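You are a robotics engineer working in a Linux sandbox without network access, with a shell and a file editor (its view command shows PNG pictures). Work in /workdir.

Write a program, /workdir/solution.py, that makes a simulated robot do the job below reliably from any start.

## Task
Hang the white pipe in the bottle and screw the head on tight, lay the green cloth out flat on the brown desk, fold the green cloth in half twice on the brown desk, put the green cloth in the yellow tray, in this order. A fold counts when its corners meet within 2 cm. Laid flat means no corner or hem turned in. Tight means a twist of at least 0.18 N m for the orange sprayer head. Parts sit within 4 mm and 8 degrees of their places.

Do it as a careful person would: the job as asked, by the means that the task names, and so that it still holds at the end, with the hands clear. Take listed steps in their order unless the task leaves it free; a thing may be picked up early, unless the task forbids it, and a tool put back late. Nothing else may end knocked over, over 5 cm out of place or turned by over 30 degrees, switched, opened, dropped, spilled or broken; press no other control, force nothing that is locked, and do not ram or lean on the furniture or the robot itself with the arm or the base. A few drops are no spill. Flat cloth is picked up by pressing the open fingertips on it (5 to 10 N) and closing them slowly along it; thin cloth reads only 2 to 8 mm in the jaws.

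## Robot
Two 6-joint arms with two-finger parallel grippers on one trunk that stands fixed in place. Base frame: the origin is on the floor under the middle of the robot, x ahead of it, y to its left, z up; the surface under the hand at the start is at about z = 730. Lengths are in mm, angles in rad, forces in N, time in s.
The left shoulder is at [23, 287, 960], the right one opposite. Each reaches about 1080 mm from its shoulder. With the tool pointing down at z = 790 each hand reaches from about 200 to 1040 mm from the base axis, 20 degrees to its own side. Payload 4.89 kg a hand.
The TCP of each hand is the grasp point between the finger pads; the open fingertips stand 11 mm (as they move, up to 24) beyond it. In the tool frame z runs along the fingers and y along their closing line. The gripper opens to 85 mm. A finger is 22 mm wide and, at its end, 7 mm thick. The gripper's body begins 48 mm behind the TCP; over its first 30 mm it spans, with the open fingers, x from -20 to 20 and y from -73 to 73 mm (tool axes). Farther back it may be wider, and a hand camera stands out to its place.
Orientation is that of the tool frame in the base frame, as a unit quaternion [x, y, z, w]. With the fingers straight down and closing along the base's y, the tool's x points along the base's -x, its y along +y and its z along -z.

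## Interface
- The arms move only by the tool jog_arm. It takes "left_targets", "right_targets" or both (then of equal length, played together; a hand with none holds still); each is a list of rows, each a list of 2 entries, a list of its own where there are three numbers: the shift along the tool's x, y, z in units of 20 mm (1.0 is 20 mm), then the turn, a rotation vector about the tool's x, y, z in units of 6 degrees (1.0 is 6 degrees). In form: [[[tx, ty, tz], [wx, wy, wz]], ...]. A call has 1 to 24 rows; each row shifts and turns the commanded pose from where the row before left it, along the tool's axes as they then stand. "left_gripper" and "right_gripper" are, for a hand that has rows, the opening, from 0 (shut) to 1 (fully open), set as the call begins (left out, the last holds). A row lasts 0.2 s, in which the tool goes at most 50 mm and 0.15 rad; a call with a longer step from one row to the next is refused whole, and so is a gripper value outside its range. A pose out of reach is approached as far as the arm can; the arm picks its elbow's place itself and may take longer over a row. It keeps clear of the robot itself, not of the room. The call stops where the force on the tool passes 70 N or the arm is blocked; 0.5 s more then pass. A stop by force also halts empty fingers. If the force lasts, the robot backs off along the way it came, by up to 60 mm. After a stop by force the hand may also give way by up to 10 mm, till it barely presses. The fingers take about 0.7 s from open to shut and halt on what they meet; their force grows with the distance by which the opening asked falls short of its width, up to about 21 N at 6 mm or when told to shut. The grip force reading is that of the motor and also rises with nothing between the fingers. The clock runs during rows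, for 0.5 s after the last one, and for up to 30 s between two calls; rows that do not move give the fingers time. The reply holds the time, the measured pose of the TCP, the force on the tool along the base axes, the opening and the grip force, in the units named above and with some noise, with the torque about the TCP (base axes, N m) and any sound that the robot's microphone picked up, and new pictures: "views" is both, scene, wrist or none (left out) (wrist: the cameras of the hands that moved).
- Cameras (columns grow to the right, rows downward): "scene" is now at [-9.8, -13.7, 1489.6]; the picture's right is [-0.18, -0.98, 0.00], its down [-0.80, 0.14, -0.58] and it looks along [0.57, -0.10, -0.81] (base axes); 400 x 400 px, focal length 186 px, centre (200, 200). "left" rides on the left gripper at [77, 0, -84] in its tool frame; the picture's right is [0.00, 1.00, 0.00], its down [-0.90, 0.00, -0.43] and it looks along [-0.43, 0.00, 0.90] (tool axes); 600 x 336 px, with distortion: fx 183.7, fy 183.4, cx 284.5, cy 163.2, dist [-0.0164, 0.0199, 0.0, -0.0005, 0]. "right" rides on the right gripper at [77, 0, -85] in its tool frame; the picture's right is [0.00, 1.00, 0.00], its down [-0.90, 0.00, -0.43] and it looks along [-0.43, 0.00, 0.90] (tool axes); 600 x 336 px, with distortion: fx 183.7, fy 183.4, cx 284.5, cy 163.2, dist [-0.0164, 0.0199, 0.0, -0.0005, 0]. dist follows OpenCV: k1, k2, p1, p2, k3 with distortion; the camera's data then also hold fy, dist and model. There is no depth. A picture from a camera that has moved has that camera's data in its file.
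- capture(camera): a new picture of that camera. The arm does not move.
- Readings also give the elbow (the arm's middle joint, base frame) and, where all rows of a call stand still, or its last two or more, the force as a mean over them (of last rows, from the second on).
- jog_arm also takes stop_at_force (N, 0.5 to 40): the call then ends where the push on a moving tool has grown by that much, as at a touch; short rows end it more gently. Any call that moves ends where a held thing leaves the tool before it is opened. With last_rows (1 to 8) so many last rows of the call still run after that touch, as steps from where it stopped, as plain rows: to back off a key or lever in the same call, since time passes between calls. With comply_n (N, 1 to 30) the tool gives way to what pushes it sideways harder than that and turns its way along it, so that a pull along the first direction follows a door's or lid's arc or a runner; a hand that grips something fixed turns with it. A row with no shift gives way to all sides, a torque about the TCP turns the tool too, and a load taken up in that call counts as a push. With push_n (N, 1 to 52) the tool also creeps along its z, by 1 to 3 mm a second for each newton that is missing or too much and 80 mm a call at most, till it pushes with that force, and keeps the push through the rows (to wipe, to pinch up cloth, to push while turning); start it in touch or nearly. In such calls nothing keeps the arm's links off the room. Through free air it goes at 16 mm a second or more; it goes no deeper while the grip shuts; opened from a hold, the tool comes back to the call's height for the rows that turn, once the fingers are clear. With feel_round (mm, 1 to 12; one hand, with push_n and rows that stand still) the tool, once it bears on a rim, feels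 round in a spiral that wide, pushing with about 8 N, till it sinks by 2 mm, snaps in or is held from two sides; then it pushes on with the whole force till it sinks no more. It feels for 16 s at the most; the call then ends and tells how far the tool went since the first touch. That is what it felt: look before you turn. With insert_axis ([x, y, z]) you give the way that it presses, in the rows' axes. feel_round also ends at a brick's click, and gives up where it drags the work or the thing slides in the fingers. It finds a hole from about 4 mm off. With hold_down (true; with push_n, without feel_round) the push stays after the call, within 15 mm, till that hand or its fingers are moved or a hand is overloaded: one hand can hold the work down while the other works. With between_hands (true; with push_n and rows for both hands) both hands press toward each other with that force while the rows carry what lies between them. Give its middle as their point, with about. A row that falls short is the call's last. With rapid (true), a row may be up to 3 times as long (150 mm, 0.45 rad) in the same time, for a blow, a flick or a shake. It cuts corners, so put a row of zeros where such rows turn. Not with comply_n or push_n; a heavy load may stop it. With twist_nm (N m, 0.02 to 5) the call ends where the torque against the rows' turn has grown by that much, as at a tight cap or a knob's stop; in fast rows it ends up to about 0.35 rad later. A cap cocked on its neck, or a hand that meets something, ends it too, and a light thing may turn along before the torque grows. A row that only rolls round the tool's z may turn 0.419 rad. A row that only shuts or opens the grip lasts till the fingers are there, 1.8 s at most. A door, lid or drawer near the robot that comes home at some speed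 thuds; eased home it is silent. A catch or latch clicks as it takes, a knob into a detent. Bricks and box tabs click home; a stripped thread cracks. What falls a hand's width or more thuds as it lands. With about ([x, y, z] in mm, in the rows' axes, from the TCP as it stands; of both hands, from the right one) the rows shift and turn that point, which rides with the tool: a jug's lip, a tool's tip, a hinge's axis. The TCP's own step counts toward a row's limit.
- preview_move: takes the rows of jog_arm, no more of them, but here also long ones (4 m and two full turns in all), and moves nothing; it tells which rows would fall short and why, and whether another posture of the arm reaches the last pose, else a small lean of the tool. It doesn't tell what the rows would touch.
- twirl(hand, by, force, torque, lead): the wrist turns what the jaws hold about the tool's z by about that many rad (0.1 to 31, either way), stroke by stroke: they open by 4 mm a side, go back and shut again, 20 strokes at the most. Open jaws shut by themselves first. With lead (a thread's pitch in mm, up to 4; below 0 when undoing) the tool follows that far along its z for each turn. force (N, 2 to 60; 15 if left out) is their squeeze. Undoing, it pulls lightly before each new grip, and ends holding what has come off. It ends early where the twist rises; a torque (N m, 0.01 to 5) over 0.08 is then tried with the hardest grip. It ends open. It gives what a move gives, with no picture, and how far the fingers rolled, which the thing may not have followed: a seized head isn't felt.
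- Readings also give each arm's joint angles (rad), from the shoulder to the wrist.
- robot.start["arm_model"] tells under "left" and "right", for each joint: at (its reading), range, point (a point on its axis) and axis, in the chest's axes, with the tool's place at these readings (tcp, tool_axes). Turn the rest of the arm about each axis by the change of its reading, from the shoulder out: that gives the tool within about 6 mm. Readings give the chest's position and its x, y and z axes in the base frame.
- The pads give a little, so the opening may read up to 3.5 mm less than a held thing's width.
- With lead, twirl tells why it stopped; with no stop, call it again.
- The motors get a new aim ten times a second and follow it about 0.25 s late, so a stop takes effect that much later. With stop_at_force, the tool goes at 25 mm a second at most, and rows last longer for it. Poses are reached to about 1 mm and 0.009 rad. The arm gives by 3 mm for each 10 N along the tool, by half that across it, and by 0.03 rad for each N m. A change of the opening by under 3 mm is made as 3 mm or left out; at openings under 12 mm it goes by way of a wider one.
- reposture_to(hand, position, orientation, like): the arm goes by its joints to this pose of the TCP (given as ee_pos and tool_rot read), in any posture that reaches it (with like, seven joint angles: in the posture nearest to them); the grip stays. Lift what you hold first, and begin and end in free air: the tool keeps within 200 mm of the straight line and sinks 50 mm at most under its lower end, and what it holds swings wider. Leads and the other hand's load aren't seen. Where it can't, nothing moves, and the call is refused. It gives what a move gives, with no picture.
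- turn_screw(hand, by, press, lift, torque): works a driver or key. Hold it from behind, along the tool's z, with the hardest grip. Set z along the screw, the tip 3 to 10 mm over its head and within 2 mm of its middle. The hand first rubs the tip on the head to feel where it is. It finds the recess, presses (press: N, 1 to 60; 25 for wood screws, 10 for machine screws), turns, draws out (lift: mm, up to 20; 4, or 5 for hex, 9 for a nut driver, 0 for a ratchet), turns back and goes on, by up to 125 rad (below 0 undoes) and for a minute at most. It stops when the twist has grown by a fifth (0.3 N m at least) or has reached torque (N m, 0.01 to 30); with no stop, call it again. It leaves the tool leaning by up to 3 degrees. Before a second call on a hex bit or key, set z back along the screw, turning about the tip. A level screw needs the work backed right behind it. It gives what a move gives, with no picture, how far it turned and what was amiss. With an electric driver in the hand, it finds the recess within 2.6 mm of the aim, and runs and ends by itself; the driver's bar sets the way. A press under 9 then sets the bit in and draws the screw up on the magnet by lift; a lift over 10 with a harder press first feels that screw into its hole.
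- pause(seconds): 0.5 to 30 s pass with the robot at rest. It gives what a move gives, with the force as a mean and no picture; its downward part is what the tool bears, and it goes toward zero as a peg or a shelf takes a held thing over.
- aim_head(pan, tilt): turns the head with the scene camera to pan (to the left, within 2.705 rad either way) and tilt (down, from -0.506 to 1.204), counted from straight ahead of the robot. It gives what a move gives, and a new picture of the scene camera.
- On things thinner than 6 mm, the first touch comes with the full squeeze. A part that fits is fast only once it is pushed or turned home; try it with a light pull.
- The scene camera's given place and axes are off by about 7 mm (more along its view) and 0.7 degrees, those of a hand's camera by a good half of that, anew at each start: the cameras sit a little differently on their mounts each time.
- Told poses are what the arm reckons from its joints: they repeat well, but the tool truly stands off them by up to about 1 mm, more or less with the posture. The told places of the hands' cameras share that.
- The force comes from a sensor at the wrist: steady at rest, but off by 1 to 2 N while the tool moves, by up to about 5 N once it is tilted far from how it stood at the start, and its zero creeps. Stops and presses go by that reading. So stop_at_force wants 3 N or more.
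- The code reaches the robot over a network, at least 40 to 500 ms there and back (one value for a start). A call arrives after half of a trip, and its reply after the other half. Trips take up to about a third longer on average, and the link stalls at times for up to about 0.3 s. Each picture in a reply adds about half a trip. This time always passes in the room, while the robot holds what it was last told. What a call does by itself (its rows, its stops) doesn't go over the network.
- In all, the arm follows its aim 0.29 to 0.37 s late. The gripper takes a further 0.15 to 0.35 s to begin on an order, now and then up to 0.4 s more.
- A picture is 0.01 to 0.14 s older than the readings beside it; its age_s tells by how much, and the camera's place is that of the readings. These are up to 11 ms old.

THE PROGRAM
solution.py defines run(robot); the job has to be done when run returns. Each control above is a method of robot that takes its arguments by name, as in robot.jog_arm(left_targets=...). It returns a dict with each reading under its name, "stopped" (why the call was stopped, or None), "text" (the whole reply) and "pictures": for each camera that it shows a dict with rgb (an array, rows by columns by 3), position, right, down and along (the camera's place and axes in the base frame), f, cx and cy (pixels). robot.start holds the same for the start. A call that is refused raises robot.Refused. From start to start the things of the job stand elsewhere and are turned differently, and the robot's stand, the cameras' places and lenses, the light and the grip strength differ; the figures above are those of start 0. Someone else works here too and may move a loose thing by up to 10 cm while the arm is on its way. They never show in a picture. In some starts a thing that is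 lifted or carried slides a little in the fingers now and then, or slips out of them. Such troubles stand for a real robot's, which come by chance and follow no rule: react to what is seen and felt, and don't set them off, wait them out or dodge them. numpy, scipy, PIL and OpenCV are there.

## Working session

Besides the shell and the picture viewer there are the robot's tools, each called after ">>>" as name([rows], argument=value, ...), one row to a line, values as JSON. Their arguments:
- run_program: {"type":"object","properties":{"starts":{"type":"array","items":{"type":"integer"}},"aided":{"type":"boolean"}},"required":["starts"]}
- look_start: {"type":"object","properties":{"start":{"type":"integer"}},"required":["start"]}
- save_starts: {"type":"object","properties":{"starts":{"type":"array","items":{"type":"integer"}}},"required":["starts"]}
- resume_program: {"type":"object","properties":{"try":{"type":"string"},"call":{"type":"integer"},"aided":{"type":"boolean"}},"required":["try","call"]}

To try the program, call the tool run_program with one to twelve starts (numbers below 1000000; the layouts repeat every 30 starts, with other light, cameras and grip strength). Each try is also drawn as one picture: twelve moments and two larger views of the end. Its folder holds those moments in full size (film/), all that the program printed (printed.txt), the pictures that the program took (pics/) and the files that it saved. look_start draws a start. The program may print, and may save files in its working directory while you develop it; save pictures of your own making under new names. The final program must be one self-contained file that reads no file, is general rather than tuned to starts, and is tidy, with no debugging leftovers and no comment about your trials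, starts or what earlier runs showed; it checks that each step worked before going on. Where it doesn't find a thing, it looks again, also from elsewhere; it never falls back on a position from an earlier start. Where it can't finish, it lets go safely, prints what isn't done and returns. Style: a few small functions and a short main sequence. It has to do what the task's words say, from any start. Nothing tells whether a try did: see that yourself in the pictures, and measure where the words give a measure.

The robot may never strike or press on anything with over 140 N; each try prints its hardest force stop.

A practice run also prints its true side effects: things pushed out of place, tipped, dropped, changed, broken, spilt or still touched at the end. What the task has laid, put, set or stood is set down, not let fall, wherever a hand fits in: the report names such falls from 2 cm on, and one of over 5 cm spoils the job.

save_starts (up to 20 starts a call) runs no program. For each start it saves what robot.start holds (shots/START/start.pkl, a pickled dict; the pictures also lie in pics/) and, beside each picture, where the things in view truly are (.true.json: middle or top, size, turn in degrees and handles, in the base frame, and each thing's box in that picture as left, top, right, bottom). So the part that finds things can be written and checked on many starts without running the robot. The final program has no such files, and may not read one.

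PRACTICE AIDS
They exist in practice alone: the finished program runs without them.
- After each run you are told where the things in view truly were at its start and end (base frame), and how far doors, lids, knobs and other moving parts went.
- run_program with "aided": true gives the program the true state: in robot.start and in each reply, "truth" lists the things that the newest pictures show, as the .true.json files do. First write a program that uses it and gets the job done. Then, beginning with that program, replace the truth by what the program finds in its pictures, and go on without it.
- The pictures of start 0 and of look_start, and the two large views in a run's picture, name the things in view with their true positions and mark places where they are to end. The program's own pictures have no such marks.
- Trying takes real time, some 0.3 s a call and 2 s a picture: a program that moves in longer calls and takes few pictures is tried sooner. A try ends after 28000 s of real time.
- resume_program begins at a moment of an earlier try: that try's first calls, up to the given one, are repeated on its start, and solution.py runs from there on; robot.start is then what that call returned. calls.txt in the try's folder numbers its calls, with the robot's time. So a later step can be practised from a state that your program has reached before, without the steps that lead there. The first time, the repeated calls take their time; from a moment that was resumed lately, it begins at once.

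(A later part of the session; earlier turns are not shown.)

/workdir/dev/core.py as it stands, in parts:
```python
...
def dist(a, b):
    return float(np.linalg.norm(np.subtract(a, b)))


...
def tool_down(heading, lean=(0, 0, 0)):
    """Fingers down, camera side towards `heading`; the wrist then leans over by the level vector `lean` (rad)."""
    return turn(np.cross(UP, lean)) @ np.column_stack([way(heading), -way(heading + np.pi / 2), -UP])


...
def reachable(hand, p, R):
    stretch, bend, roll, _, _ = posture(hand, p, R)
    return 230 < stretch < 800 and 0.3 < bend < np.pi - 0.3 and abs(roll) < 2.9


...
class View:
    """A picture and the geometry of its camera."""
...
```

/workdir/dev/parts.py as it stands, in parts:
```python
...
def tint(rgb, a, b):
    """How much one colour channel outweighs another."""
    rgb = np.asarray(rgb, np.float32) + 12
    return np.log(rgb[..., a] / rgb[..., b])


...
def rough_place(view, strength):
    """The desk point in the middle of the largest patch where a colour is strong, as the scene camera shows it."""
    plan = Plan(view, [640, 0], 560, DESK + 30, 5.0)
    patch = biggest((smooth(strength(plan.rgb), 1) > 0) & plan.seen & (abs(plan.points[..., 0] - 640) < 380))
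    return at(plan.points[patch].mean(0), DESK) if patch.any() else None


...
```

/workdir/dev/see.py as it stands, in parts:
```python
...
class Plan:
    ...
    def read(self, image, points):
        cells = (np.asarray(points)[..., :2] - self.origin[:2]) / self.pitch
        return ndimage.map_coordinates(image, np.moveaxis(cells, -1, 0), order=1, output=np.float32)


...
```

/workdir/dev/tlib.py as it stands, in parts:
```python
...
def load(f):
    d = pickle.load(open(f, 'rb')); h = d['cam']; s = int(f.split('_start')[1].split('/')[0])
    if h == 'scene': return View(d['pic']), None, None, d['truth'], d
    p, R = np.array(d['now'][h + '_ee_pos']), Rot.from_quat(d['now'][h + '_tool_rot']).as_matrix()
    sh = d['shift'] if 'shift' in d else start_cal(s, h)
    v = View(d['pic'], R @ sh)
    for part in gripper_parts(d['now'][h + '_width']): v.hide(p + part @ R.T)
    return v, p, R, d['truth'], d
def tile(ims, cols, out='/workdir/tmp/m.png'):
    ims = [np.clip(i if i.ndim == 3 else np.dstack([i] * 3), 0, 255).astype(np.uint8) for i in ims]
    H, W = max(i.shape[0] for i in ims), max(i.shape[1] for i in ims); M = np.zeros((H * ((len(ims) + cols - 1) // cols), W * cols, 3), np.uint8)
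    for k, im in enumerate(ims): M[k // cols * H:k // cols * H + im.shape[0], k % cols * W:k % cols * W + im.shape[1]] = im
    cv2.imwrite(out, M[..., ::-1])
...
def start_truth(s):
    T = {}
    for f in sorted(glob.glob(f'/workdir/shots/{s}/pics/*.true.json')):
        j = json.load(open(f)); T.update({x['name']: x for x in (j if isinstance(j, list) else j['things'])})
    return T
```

```bash
cd /workdir/dev; cat sh.py; echo -------; cat e38.py; echo -------; cat e37.py; echo ------; cat e32.py; echo -----; cat t_e2.py; echo ----; cat sq.sh
```

```text
def frame(robot):
    c = robot.truth['green cloth']; K = at(TK(robot).mean(0), DESK); Q = [at(q, DESK) for q in c['corners']]
    Q.sort(key=lambda q: dist(q, K)); C = Q[3]; S, M = sorted(Q[1:3], key=lambda q: dist(q, K))
    return K, S, M, C

def kk(robot, tag):
    K, S, M, C = frame(robot); offs(robot, tag, unit(K - M), unit(S - K)); log('!', K[:2].round(), np.degrees(bearing(K - S)))

def shove(rig, middle, ahead, half, angle, radius, run):
    R = tool_down(min((bearing(ahead), bearing(-ahead)), key=lambda h: abs(wrap(h + angle / 2 - np.pi))))
    p = middle - (half + 23) * ahead
    touch_down(rig, {'left': (p, R)}, 80)
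    z = rig.pose('left')[0][2]; pivot = middle + np.sign(angle) * radius * normal(ahead)
    poses = [(at(p, z), R)]
    for a in np.linspace(0, angle, int(abs(angle) / 0.07) + 2):
        poses.append((at(pivot + turn(UP * a) @ (p + 12 * ahead - pivot), z), turn(UP * a) @ R))
    (q, Q), n = poses[-1], int(run / 12) + 1
    poses += [(q + turn(UP * angle) @ ahead * run * s, Q) for s in np.arange(1, n + 1) / n]
    rig.jog({'left': to_rows(poses[0], poses[1:])}, push_n=2)
    rig.shift('left', 4 * UP - 8 * turn(UP * angle) @ ahead)
    lift(rig, ['left'], 60)

-------

def clamp(rig, K, d, R, inside):
    p = at(K + inside * d, DESK + 4) - 21 * R[:, 2]
    rig.go('left', p - 50 * d + 100 * UP, R, grip=44)
    rig.settle('left', p - 50 * d + 2 * UP, R)
    rig.go('left', p + 2 * UP, R, step=6, stop_at_force=5)
    log('! w', rig.grip('left', 0, 3), rig.force('left'))

def run(robot):
    robot, rig = begin(robot); rig.look('left'); edge = 545
    rig.go('right', *PARK['right']); kk(robot, '0')
    K, S, M, C = frame(robot); d = unit(K + M - S - C); e = way(1.05); angle = wrap(1.05 - bearing(d)); m = (K + S + M + C) / 4
    end = m - 100 * normal(d) + 100 * normal(e) + turn(UP * angle) @ (K - m)
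    shove(rig, m, d, 69, angle, 100, (edge + 40 - end[1]) / e[1]); kk(robot, 'moved')
    K, S, M, C = frame(robot); d = unit(C - K)
    R = tool_down(bearing(normal(d)) + np.pi, -1.15 * d)
    clamp(rig, K, d, R, 26); kk(robot, 'held')
    p = rig.pose('left')[0]; L = 185; V = tool_down(bearing(normal(d)) + np.pi)
    H = tool_down(bearing(normal(d)) + np.pi, -0.6 * d)
    rig.travel({'left': [(at(p + 15 * d, TOUCH + 50), H), (at(p + 120 * d, TOUCH + 170), V), (at(p + 160 * d, TOUCH + L + 40), V)]}, step=20); kk(robot, 'air')
    q = at([560, 200], DESK)
    rig.go('left', at(q + L * d, TOUCH + L + 40), V)
    rig.go('right', *camera_pose(at(q + L * d + 260 * unit(-Y - X), 880), -0.75 * np.pi, 1.3), grip=85); rig.look('right'); rig.go('right', *PARK['right'])
    rig.travel({'left': [(at(q + (L + 15) * d, TOUCH + L + 10), V), (tcp_for(at(q - 10 * d, DESK + 14), H), H)]}, step=12); kk(robot, 'down')
    rig.travel({'left': [(rig.pose('left')[0] + 8 * UP, None)] * 2}, grip={'left': 24})
    rig.shift('left', -70 * rig.pose('left')[1][:, 2], step=15); kk(robot, 'T')
    report(survey(rig, q + 60 * d, 230))
-------

def frame(robot):
    c = robot.truth['green cloth']; K = at(TK(robot).mean(0), DESK); Q = [at(q, DESK) for q in c['corners']]
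    Q.sort(key=lambda q: dist(q, K)); C = Q[3]; S, M = sorted(Q[1:3], key=lambda q: dist(q, K))
    return K, S, M, C

def kk(robot, tag):
    K, S, M, C = frame(robot); offs(robot, tag, unit(K - M), unit(S - K)); log('!', K[:2].round(), np.degrees(bearing(K - S)))

def shove(rig, middle, ahead, half, angle, radius, run):
    R = tool_down(min((bearing(ahead), bearing(-ahead)), key=lambda h: abs(wrap(h + angle / 2 - np.pi))))
    p = middle - (half + 23) * ahead
    touch_down(rig, {'left': (p, R)}, 80)
    z = rig.pose('left')[0][2]; pivot = middle + np.sign(angle) * radius * normal(ahead)
    poses = [(at(p, z), R)]
    for a in np.linspace(0, angle, int(abs(angle) / 0.07) + 2):
        poses.append((at(pivot + turn(UP * a) @ (p + 12 * ahead - pivot), z), turn(UP * a) @ R))
    (q, Q), n = poses[-1], int(run / 12) + 1
    poses += [(q + turn(UP * angle) @ ahead * run * s, Q) for s in np.arange(1, n + 1) / n]
    rig.jog({'left': to_rows(poses[0], poses[1:])}, push_n=2)
    rig.shift('left', 4 * UP - 8 * turn(UP * angle) @ ahead)
    lift(rig, ['left'], 60)

def run(robot):
    robot, rig = begin(robot); rig.look('right'); edge = 545
    rig.go('right', *PARK['right']); kk(robot, '0')
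    K, S, M, C = frame(robot); d = unit(K + M - S - C); angle = wrap(np.pi / 2 - bearing(d)); m = (K + S + M + C) / 4
    end = m - 120 * normal(d) + 120 * normal(Y)
    shove(rig, m, d, 69, angle, 120, edge + 28 - 69 - end[1]); kk(robot, 'moved')
    K, S, M, C = frame(robot)
    survey(rig, (K + C) / 2 + 40 * Y, 230)
    survey(rig, [700, edge + 60, 0], 200); survey(rig, [700, edge + 140, 0], 200)
    R = tool_down(np.pi, 1.1 * Y)
    p = at(K, DESK + 2) + 5 * R[:, 2]
    rig.go('left', p - 70 * R[:, 2] + 60 * UP, R, grip=50)
    rig.settle('left', at(p + 60 * Y, p[2] + 8), R); rig.look('left')
------

def plough(rig, K, d, c):
    R = across(normal(d), bearing(-d)); opening = min(85, 2 * (c + 11) + 22)
    touch_down(rig, {'right': (K + c * d, R)}, opening)
    if rig.pose('right')[0][2] < TOUCH - 11: rig.shift('right', -6 * UP, step=2, stop_at_force=4)
    for mm in (opening - 14, opening - 32):
        rig.grip('right', mm, 2, push_n=4)
    rig.grip('right', 0, 5, push_n=5)
    rig.go('right', rig.pose('right')[0] + 6 * UP, grip=0, step=4); log('! w', rig.width('right'))
    return R

def transfer(rig, f, side, L, W, c, mode):
    Ks = TK(rig.robot); d = unit(side - f); log('! c%d %s' % (c, mode))
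    K = at(Ks.mean(0), DESK)
    R = plough(rig, K, d, c); offs(rig.robot, 'pl', f, side); p = K + c * d
    if rig.width('right') < 0.5: return False
    rig.look('right')
    rig.travel({'right': [(at(p + 30 * d, TOUCH + 70), R), (at(p + 90 * d, TOUCH + 170), R), (at(p + 120 * d, TOUCH + 260), R), (at(p + 140 * d, TOUCH + 205), R)]}, step=20); offs(rig.robot, 'air', f, side)
    rig.go('left', *camera_pose(at(p + 140 * d + 300 * Y, 900), np.pi / 2, 1.25), grip=85); rig.look('left'); rig.go('left', *PARK['left'])
    if mode == 'slow':
        rig.travel({'right': [(at(p + 135 * d, TOUCH + 180), R), (at(p + 100 * d, TOUCH + 135), R), (at(p + 40 * d, TOUCH + 60), R), (at(p - 10 * d, TOUCH + 20), R), (at(p - 25 * d, TOUCH + 3), R)]}, step=12)
    else:
        rig.jog({'right': [[(R.T @ (-s * d + z * UP) / 20).tolist(), [0, 0, 0]] for s, z in [(-40, 0), (75, -45), (65, -75), (40, -60)]]}, rapid=True)
        rig.travel({'right': [(at(p - 15 * d, TOUCH + 12), R), (at(p - 25 * d, TOUCH + 3), R)]}, step=12)
    rig.grip('right', 40, 2); lift(rig, ['right']); offs(rig.robot, 'T', f, side)
    cloth = survey(rig, p + 60 * d, 280, 'right'); report(cloth)
    return max(pairs(rig.robot)) < 25

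def run(robot):
    robot, rig = begin(robot); y = work_y(robot) if 'yellow tray' in robot.truth else 150
    n = layout(robot)
    done = lay_flat(rig, y, survey(rig, np.array(robot.truth['green cloth']['centre']), 280))
    if done:
        log('! |'); y = max(y, 170)
        cloth = fold_once(rig, y, done[0], done[1] or 1)
        stack = fold_twice(rig, y, cloth)
        if max(pairs(robot)) < 30:
            modes = ['slow', 'fling'][::1 if n % 2 else -1]
            transfer(rig, *stack, [16, 22, 28][n % 3], modes[0]) and transfer(rig, *stack, [16, 22, 28][n % 3], modes[1])
-----
exec(open('/workdir/dev/tlib.py').read()); exec(open('/workdir/dev/parts.py').read())
def tipg(cl,c):
    pts=np.array([c.place+a*c.sides[0]+b*c.sides[1] for a in range(1,13,2) for b in range(1,13,2) if a+b<15])
    return cl.plan.read(cl.green,pts).mean()
for r in sorted(glob.glob('/workdir/runs/040_start*'),key=lambda r:int(r.split('start')[1])):
    out=[]
    for f in sorted(glob.glob(r+'/c*.pkl')):
        d=pickle.load(open(f,'rb'))
        if not d['who'].startswith('edge_middle'): continue
        v,p,R,T,d=load(f); K=np.array(T['green cloth']['own_corners'],float)
        cl=Cloth(v,p); cs=cl.corners()
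        for i in sorted(np.argsort(np.linalg.norm(K[:,:2]-p[:2],axis=1))[:2]):
            c=min(cs,key=lambda c:dist(c.place[:2],K[i,:2])); e=K[i]-c.place
            out.append('%d:%d t%d g%d (%d,%d)'%(i,c.fit*100,100*tipg(cl,c),np.linalg.norm(cl.points-c.place,axis=1).min(),e@c.sides[0],e@c.sides[1]))
    print(r.split('start')[1],*out,sep=' | ')
def find_edge(view):
    plan = Plan(view, [520, 520], 200, DESK, 1.0)
    brown = smooth(tint(plan.rgb, 0, 2), 1.5)
    step = np.clip(brown[:, :-6] - brown[:, 6:], -0.3, 0.3) * (plan.seen[:, :-6] & plan.seen[:, 6:])
    profile = step.mean(0)
    return plan.origin[1] + 3 + np.argmax(profile), profile.max(), np.sort(profile[abs(np.arange(len(profile))-np.argmax(profile))>15])[-1]
for s in range(30):
    d=pickle.load(open(f'/workdir/shots/{s}/start.pkl','rb')); R=Rot.from_quat(d['left_tool_rot']).as_matrix(); v=View(d['pictures']['left'],R@start_cal(s,'left'))
    for part in gripper_parts(85): v.hide(np.array(d['left_ee_pos'])+part@R.T)
    t=[x for k,x in start_truth(s)['brown desk'].items() if k in('top','centre')][0][1]+590
    y,a,b=find_edge(v); print('%d:%d(%.2f/%.2f)'%(s,y-t,a,b),end=' ')
----
#!/bin/bash
# sq.sh run: compact sequence; part after '|' only with a second argument
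python3 /workdir/dev/seq.py $1 | sed -e 's/p(\([0-9.]*\)\/[0-9]*)/p\1/g' -e "s/'//g" -e 's/, /,/g' | if [ -n "$2" ]; then sed -e 's/}.*|/} /' -e 's/ p([^)]*)//g' -e 's/#[0-9]*:[0-9]* //g'; else cat; fi
```

```bash
cd /workdir; ls; ls runs | tail -50; awk '/def stand_up/,/def hold_bottle/' runs/042_start101/solution.py; awk '/def pipe_grasp/,/def put_back/' runs/042_start101/solution.py
```

```text
__pycache__
dev
pics
runs
shots
solution.py
start0
tmp
039_start6
039_start7
039_start8
039_start9
040_start0
040_start1
040_start10
040_start11
040_start14
040_start16
040_start3
040_start4
040_start5
040_start6
040_start8
040_start9
041_start10
041_start14
041_start17
041_start2
041_start21
041_start26
041_start4
041_start7
042_start101
042_start103
042_start104
042_start105
042_start108
042_start111
042_start119
042_start120
042_start121
042_start125
042_start126
042_start127
043_start101
043_start104
043_start105
043_start108
043_start120
043_start121
043_start125
043_start126
043_start132
043_start140
044_start8
045_start8
046_start8
047_start8
def stand_up(rig, neck, top, down):
    """Holds the pipe upright over the neck, as the left camera confirms; tells the hand's rotation, or None."""
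    leaning = tool_down(-2.9, -1.3 * way(-2.9))
    rig.go("right", at(neck, NECK + 190), tool_down(-2.9))
    for _ in range(3):
        R = turn(np.cross(leaning @ down, -UP)) @ leaning
        rig.settle("right", at(neck, NECK + 172) - R @ top, R)
        seen = pipe_direction(rig.look_from("left", at(neck + 280 * Y, 1150), np.pi / 2, 0.95), *rig.pose("right"), top, down)
        if seen is None or dist(seen, down) < 0.022:
            break
        down = seen
    rig.go("left", *PARK["left"])
    return None if seen is None else R


def hang_pipe(rig, tray, neck):
    for _ in range(5):
        pipe, p, R = pick(rig, find_pipe, pipe_grasp, STUB, tray.place)
        top = R.T @ (at(pipe.place + 16 * way(pipe.heading), FLOOR + 12.5) - p) * [1, 0, 1]
        down = unit(R.T @ (-way(pipe.heading) - 0.07 * UP) * [1, 0, 1])
        neck = find_neck(rig, neck)
        upright = stand_up(rig, neck, top, down) if holds(rig, STUB) else None
        if upright is not None:
            if rig.go("right", at(neck, NECK + 42) - upright @ top, upright, step=5, stop_at_force=3):
                rig.go("right", at(neck, NECK + 8) - upright @ top, upright, step=2, stop_at_force=4)
            height = (rig.pose("right")[0] + upright @ top)[2] - NECK
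            log('! seat', height, rig.now['stopped'] and 'stop')
            if rig.now["stopped"] and height < 24:
                rig.grip("right", 35, 2)
                rig.shift("right", 80 * UP)
                return neck
            rig.go("right", at(rig.pose("right")[0], NECK + 190), step=15)
        put_back(rig, p, R, STUB)
    raise Trouble("the pipe would not go into the bottle")


def hold_bottle(rig, neck):
def pipe_grasp(pipe):
    out = way(pipe.heading)
    R = tool_down(pipe.heading, 0.2 * out)
    p = at(pipe.place + 19 * out - 13 * R[:, 2], FLOOR + 27.5)
    return p, rolled(p, R, -2.95, 2.95)


def head_grasp(head):
    p = at(head.place, FLOOR + 57)
    return p, min((tool_down(head.heading + a) for a in (0, np.pi)), key=lambda R: abs(posture("right", p, R)[2]))


def pick(rig, find, grasp, width, around):
    """Picks up the pipe or the head; tells how it lay and where the hand took it."""
    for thing in sightings(rig, find, around, 0.62):
        p, R = grasp(thing)
        fly(rig, p - 80 * R[:, 2], R, 60)
        close = find(rig.look("right"), thing.place)
        tell(rig, find, close)
        if close.fit > 0.7 and dist(close.place, thing.place) < 15:
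            p, R = grasp(close)
            rig.settle("right", p - 40 * R[:, 2], R, width + 20)
            if rig.go("right", p, R, step=5, stop_at_force=4) and abs(rig.grip("right", 0, 3) - width) < 2.5:
                rig.go("right", at(p, ABOVE), step=20)
                if holds(rig, width):
                    return close, p, R
            log('! missed', rig.width('right'))
            rig.grip("right", width + 20, 2)


def put_back(rig, p, R, width):
```

```bash
cd /workdir/dev; cat tlib.py; cat seq.py; cat sheet.py; cat raw.py; python3 - <<'E'
import json,glob
exec(open('/workdir/dev/tlib.py').read())
print([ (s,int(start_truth(s)['yellow tray']['yaw']),[int(v) for v in start_truth(s)['yellow tray']['centre'][:2]]) for s in range(30)])
print(set(k for s in range(30) for k in start_truth(s)))
for yr in (180,230,280,330):
    print(yr,[x for x in range(500,700,10) if reachable('right',np.array([x,yr,759.]),tool_down(-np.pi/2))][-1:])
E
```

```text
import pickle, glob, copy, sys, os
exec(open('/workdir/dev/core.py').read()); exec(open('/workdir/dev/see.py').read())
np.set_printoptions(precision=1, suppress=True, linewidth=170)
_cal = {}
def start_cal(s, h):
    if (s, h) not in _cal:
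        d = pickle.load(open(f'/workdir/shots/{s}/start.pkl', 'rb'))
        _cal[s, h] = camera_error(View(d['pictures'][h]), np.array(d[h + '_ee_pos']), Rot.from_quat(d[h + '_tool_rot']).as_matrix())
    return _cal[s, h]
def load(f):
    d = pickle.load(open(f, 'rb')); h = d['cam']; s = int(f.split('_start')[1].split('/')[0])
    if h == 'scene': return View(d['pic']), None, None, d['truth'], d
    p, R = np.array(d['now'][h + '_ee_pos']), Rot.from_quat(d['now'][h + '_tool_rot']).as_matrix()
    sh = d['shift'] if 'shift' in d else start_cal(s, h)
    v = View(d['pic'], R @ sh)
    for part in gripper_parts(d['now'][h + '_width']): v.hide(p + part @ R.T)
    return v, p, R, d['truth'], d
def tile(ims, cols, out='/workdir/tmp/m.png'):
    ims = [np.clip(i if i.ndim == 3 else np.dstack([i] * 3), 0, 255).astype(np.uint8) for i in ims]
    H, W = max(i.shape[0] for i in ims), max(i.shape[1] for i in ims); M = np.zeros((H * ((len(ims) + cols - 1) // cols), W * cols, 3), np.uint8)
    for k, im in enumerate(ims): M[k // cols * H:k // cols * H + im.shape[0], k % cols * W:k % cols * W + im.shape[1]] = im
    cv2.imwrite(out, M[..., ::-1])
import json
def start_truth(s):
    T = {}
    for f in sorted(glob.glob(f'/workdir/shots/{s}/pics/*.true.json')):
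        j = json.load(open(f)); T.update({x['name']: x for x in (j if isinstance(j, list) else j['things'])})
    return T
#!/usr/bin/env python3
"""seq.py run: per start, the sequence of surveys and sweeps"""
import sys,glob,re
for r in sorted(glob.glob(f'/workdir/runs/{sys.argv[1]}_start*'), key=lambda r: int(r.split('start')[1])):
    out=[];op='';ok=''
    for l in open(r+'/log.txt'):
        m=re.search(r'cloth \[\[.*\]\] ([0-9.]+) top',l)
        if m: op=m.group(1)[-2:] if m.group(1)[0]=='0' else '100'
        if 'capture' in l and 'survey' in l: out.append('%s:%s'%(l.split()[0],op))
        m=re.search(r"^#\d+ t\d+ pinch\S* \{[^}]*gripper': 0.0\}",l)
        if m and 'push_n' not in l: out.append('p('+','.join('%s/%s'%w for w in re.findall(r' w([0-9.]+) g(\d+)',l))+')')
        if 'span' in l: out.append(('D' if 'diag' in l else 'S')+l.split('span')[1].split()[0].split('.')[0])
        if 'left the tool' in l: out.append('SLIP')
        if 'out of reach' in l: out.append('REACH')
        if 'blocked' in l or 'its limit' in l: out.append('HIT')
        if l.startswith('!'): out.append(l[1:].strip())
    print(r.split('start')[1]+':',' '.join(out))
#!/usr/bin/env python3
"""sheet.py run cols pitch half [who-substring] [starts]: top views of the survey captures, one row per start"""
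exec(open('/workdir/dev/tlib.py').read())
run, cols, pitch, half = sys.argv[1], int(sys.argv[2]), float(sys.argv[3]), float(sys.argv[4]); key = sys.argv[5] if len(sys.argv) > 5 else 'survey'
ims = []
for r in sorted(glob.glob(f'/workdir/runs/{run}_start*'), key=lambda r: int(r.split('start')[1])):
    if len(sys.argv) > 6 and r.split('start')[1] not in sys.argv[6].split(','): continue
    row = []
    for f in sorted(glob.glob(r + '/c*.pkl')):
        d = pickle.load(open(f, 'rb'))
        if key not in d['who'] or d['cam'] == 'scene': continue
        v, p, R, T, d = load(f); c = T.get('green cloth')
        ctr = np.array(c['centre'] if c else v.eye, float); P = Plan(v, ctr, half, 731, pitch)
        im = np.ascontiguousarray(np.clip(P.rgb[::-1, ::-1] * 115 / max(np.median(P.rgb[P.seen]), 30), 0, 255).astype(np.uint8))
        for i, k in enumerate(c['own_corners'] if c else []):
            u = (int((ctr[1] + half - k[1]) / pitch), int((ctr[0] + half - k[0]) / pitch))
            cv2.circle(im, u, 2, (255, 0, 0), -1); cv2.putText(im, str(i), (u[0] + 3, u[1] - 3), 0, .35, (255, 255, 0))
        cv2.putText(im, r.split('start')[1] + '/' + f[-7:-4] + (' %.2f' % c['lies_open'] if c else ''), (2, 10), 0, .35, (255, 255, 255)); row.append(im)
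    if cols > 0: ims += (row + [np.zeros((1, 1, 3))] * cols)[:cols] if len(row) <= cols else row[-cols:]
    else: ims += row
tile(ims, int(os.environ.get('W', abs(cols))))
#!/usr/bin/env python3
"""raw.py run cols who starts [x0 x1 y0 y1 scale]: raw crops of the captures whose caller matches"""
exec(open('/workdir/dev/tlib.py').read())
run, cols, key, starts = sys.argv[1], int(sys.argv[2]), sys.argv[3], sys.argv[4].split(','); ims = []
x0, x1, y0, y1, sc = [float(a) for a in sys.argv[5:10]] if len(sys.argv) > 5 else (116, 452, 0, 336, 1)
for s in starts:
    for f in sorted(glob.glob(f'/workdir/runs/{run}_start{s}/c*.pkl')):
        d = pickle.load(open(f, 'rb'))
        if key != '-' and not d['who'].startswith(tuple(key.split(','))): continue
        im = np.asarray(d['pic']['rgb']).astype(np.float32); im = np.clip(im * 115 / max(np.median(im), 30), 0, 255).astype(np.uint8)
        im = cv2.resize(im[int(y0):int(y1), int(x0):int(x1)], None, fx=sc, fy=sc, interpolation=cv2.INTER_CUBIC)
        cv2.putText(im, s + '/' + f[-7:-4], (2, 12), 0, .4, (255, 255, 255)); ims.append(im)
tile(ims, cols)Traceback (most recent call last):
  File "<stdin>", line 3, in <module>
KeyError: 'yellow tray'
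```

```bash
cd /workdir/dev; python3 t_e2.py 2>&1 | cut -c1-400
```

```text
0 | 2:87 t6 g9 (2,0) | 3:81 t0 g13 (7,1) | 0:77 t5 g10 (5,-4) | 1:87 t7 g10 (4,0)
1 | 2:83 t4 g12 (2,-1) | 3:77 t-3 g13 (5,1) | 0:70 t7 g10 (0,2) | 1:87 t10 g9 (4,2)
3 | 0:86 t9 g9 (0,0) | 1:81 t10 g8 (5,-2) | 2:81 t2 g11 (8,-1) | 3:80 t0 g12 (5,0)
4 | 2:84 t11 g9 (0,0) | 3:80 t3 g11 (3,0) | 0:78 t5 g10 (5,-5) | 1:67 t8 g10 (23,2)
5 | 2:82 t8 g9 (1,0) | 3:80 t1 g13 (6,1) | 0:76 t6 g9 (7,-2) | 1:86 t6 g11 (2,1)
6 | 2:85 t7 g11 (1,0) | 3:79 t1 g11 (8,-1) | 0:81 t6 g10 (4,0) | 1:86 t9 g9 (3,3)
8 | 2:86 t10 g9 (2,-1) | 3:81 t4 g10 (4,0) | 0:75 t6 g9 (7,-5) | 1:86 t9 g9 (2,0)
9 | 0:87 t7 g9 (1,2) | 3:78 t7 g10 (0,0) | 1:86 t5 g10 (3,2) | 2:85 t9 g12 (-1,1)
10 | 0:89 t9 g9 (2,-1) | 1:57 t6 g10 (16,-13) | 2:81 t3 g11 (5,-1) | 3:79 t0 g11 (5,-1)
11 | 2:82 t5 g11 (1,1) | 3:80 t3 g11 (5,0) | 0:77 t9 g9 (3,-1) | 1:82 t4 g11 (4,2)
14 | 0:85 t8 g9 (0,2) | 3:87 t6 g10 (2,0) | 1:86 t7 g9 (0,2) | 2:85 t9 g10 (0,4)
16 | 2:85 t11 g9 (3,-3) | 3:77 t-2 g12 (6,0) | 0:78 t6 g10 (2,-2) | 1:87 t8 g10 (6,1)
0:10(0.12/0.00) 1:12(0.13/0.00) 2:9(0.10/0.00) 3:8(0.14/0.00) 4:9(0.11/0.00) 5:9(0.11/0.00) 6:7(0.14/0.01) 7:8(0.13/0.00) 8:13(0.13/0.00) 9:4(0.13/0.00) 10:6(0.15/0.01) 11:10(0.14/0.00) 12:6(0.14/0.01) 13:9(0.13/0.00) 14:7(0.14/0.00) 15:9(0.14/0.01) 16:9(0.13/0.00) 17:7(0.11/0.00) 18:6(0.08/0.01) 19:8(0.13/0.00) 20:7(0.14/0.00) 21:6(0.12/0.00) 22:4(0.12/0.00) 23:9(0.12/0.01) 24:8(0.12/0.00) 25:10(
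```

```bash
cd /workdir/dev; python3 - <<'E'
import json,glob
exec(open('/workdir/dev/tlib.py').read()); exec(open('/workdir/dev/parts.py').read())
print([ (s,int(start_truth(s)['yellow tray']['yaw']),[int(v) for v in start_truth(s)['yellow tray']['centre'][:2]]) for s in range(30) if 'yellow tray' in start_truth(s)])
print(set(k for s in range(30) for k in start_truth(s)))
for yr in (180,230,280,330):
    print(yr,[x for x in range(500,700,10) if reachable('right',np.array([x,yr,759.]),tool_down(-np.pi/2))][-1:])
for s in range(30):
    d=pickle.load(open(f'/workdir/shots/{s}/start.pkl','rb')); v=View(d['pictures']['scene']); T=start_truth(s)
    a=rough_place(v,lambda rgb: tint(rgb,0,2)-0.9); b=rough_place(v,lambda rgb: tint(rgb,1,0)-0.6*np.maximum(tint(rgb,2,0),0)-0.05)
    print(s, None if a is None else (a[:2].round() if 'yellow tray' not in T else int(dist(a[:2],T['yellow tray']['centre'][:2]))), None if b is None else int(dist(b[:2],T['green cloth']['centre'][:2])), end=' | ')
print(start_truth(0)['green cloth'])
E
```

```text
[(0, 88, [566, -333]), (1, 64, [610, -319]), (2, 163, [494, -237]), (3, 136, [654, -332]), (4, 142, [714, -137]), (5, -155, [736, -268]), (6, -162, [496, -275]), (7, -93, [702, -382]), (8, -93, [615, -352]), (9, 165, [701, -391]), (10, 150, [537, -391]), (11, -34, [593, -291]), (12, 81, [597, -373]), (14, 10, [743, -255]), (15, -34, [674, -363]), (16, 53, [570, -306]), (17, 75, [772, -436]), (18, 137, [745, -169]), (19, 163, [624, -290]), (20, 91, [615, -417]), (21, -1, [717, -378]), (22, 2, [521, -328]), (23, -89, [629, -204]), (24, 164, [614, -397]), (25, 67, [704, -354]), (26, 75, [654, -403]), (27, -56, [576, -377]), (28, 96, [595, -305]), (29, -171, [717, -254])]
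{'small bottle', 'round tray', 'green cloth', 'orange sprayer head', 'brown desk', 'yellow tray', 'suction pipe'}
180 [690]
230 [690]
280 [630]
330 [570]
0 35 25 | 1 12 17 | 2 31 48 | 3 40 23 | 4 62 28 | 5 39 24 | 6 26 18 | 7 12 11 | 8 13 26 | 9 20 21 | 10 22 58 | 11 34 13 | 12 31 45 | 13 [ 736. -435.] 567 | 14 5 17 | 15 9 17 | 16 23 5 | 17 41 14 | 18 35 10 | 19 54 38 | 20 33 36 | 21 15 13 | 22 18 9 | 23 24 16 | 24 23 14 | 25 31 15 | 26 10 9 | 27 8 14 | 28 50 33 | 29 43 17 | {'name': 'green cloth', 'centre': [594.0, 196.0, 753.0], 'corners': [[551.0, 287.0, 731.0], [587.0, 111.0, 731.0], [629.0, 97.0, 747.0], [641.0, 296.0, 732.0]], 'top_z': 801.0, 'own_corners': [[619.0, 189.0, 734.0], [629.0, 97.0, 747.0], [576.0, 127.0, 737.0], [641.0, 296.0, 732.0]], 'lies_open': 0.19, 'box': [115, 185, 155, 207]}
```

```bash
cd /workdir/dev; python3 - <<'E'
exec(open('/workdir/dev/tlib.py').read()); exec(open('/workdir/dev/parts.py').read())
print([s for s in range(30) if 'round tray' in start_truth(s)])
for k,v in start_truth(13).items(): print(v)
d=pickle.load(open('/workdir/shots/13/start.pkl','rb'))
tile([cv2.resize(np.asarray(d['pictures']['scene']['rgb']),None,fx=1.5,fy=1.5),np.vstack([d['pictures']['left']['rgb'],d['pictures']['right']['rgb']])],2)
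E
```

```text
[0, 1, 2, 3, 4, 5, 6, 7, 8, 9, 10, 11, 12, 13, 14, 15, 16, 17, 18, 19, 20, 21, 22, 23, 24, 25, 26, 27, 28, 29]
{'name': 'small bottle', 'centre': [652.0, -375.0, 809.0], 'size': [54.0, 54.0, 150.0], 'yaw': 79.0, 'tilt': 0, 'foot_top_z': [734.0, 884.0], 'box': [225, 145, 236, 165]}
{'name': 'suction pipe', 'centre': [677.0, -525.0, 741.0], 'size': [23.0, 23.0, 154.0], 'yaw': 79.0, 'tilt': 86, 'foot_top_z': [723.0, 760.0]}
{'name': 'orange sprayer head', 'centre': [747.0, -410.0, 764.0], 'size': [79.0, 32.0, 60.0], 'yaw': 79.0, 'tilt': 0, 'foot_top_z': [734.0, 794.0], 'box': [224, 146, 236, 156]}
{'name': 'green cloth', 'centre': [632.0, 118.0, 747.0], 'corners': [[553.0, 204.0, 740.0], [634.0, 27.0, 731.0], [712.0, 42.0, 748.0], [644.0, 222.0, 732.0]], 'top_z': 784.0, 'own_corners': [[664.0, 131.0, 731.0], [702.0, 34.0, 758.0], [634.0, 27.0, 731.0], [644.0, 222.0, 732.0]], 'lies_open': 0.22, 'box': [136, 168, 167, 194]}
{'name': 'brown desk', 'top': [613.0, -145.0, 730.0], 'size': [1180.0, 826.0], 'yaw': -90.0}
{'name': 'round tray', 'top': [690.0, -465.0, 734.0], 'size': [230.0, 186.0], 'yaw': 79.0}
```

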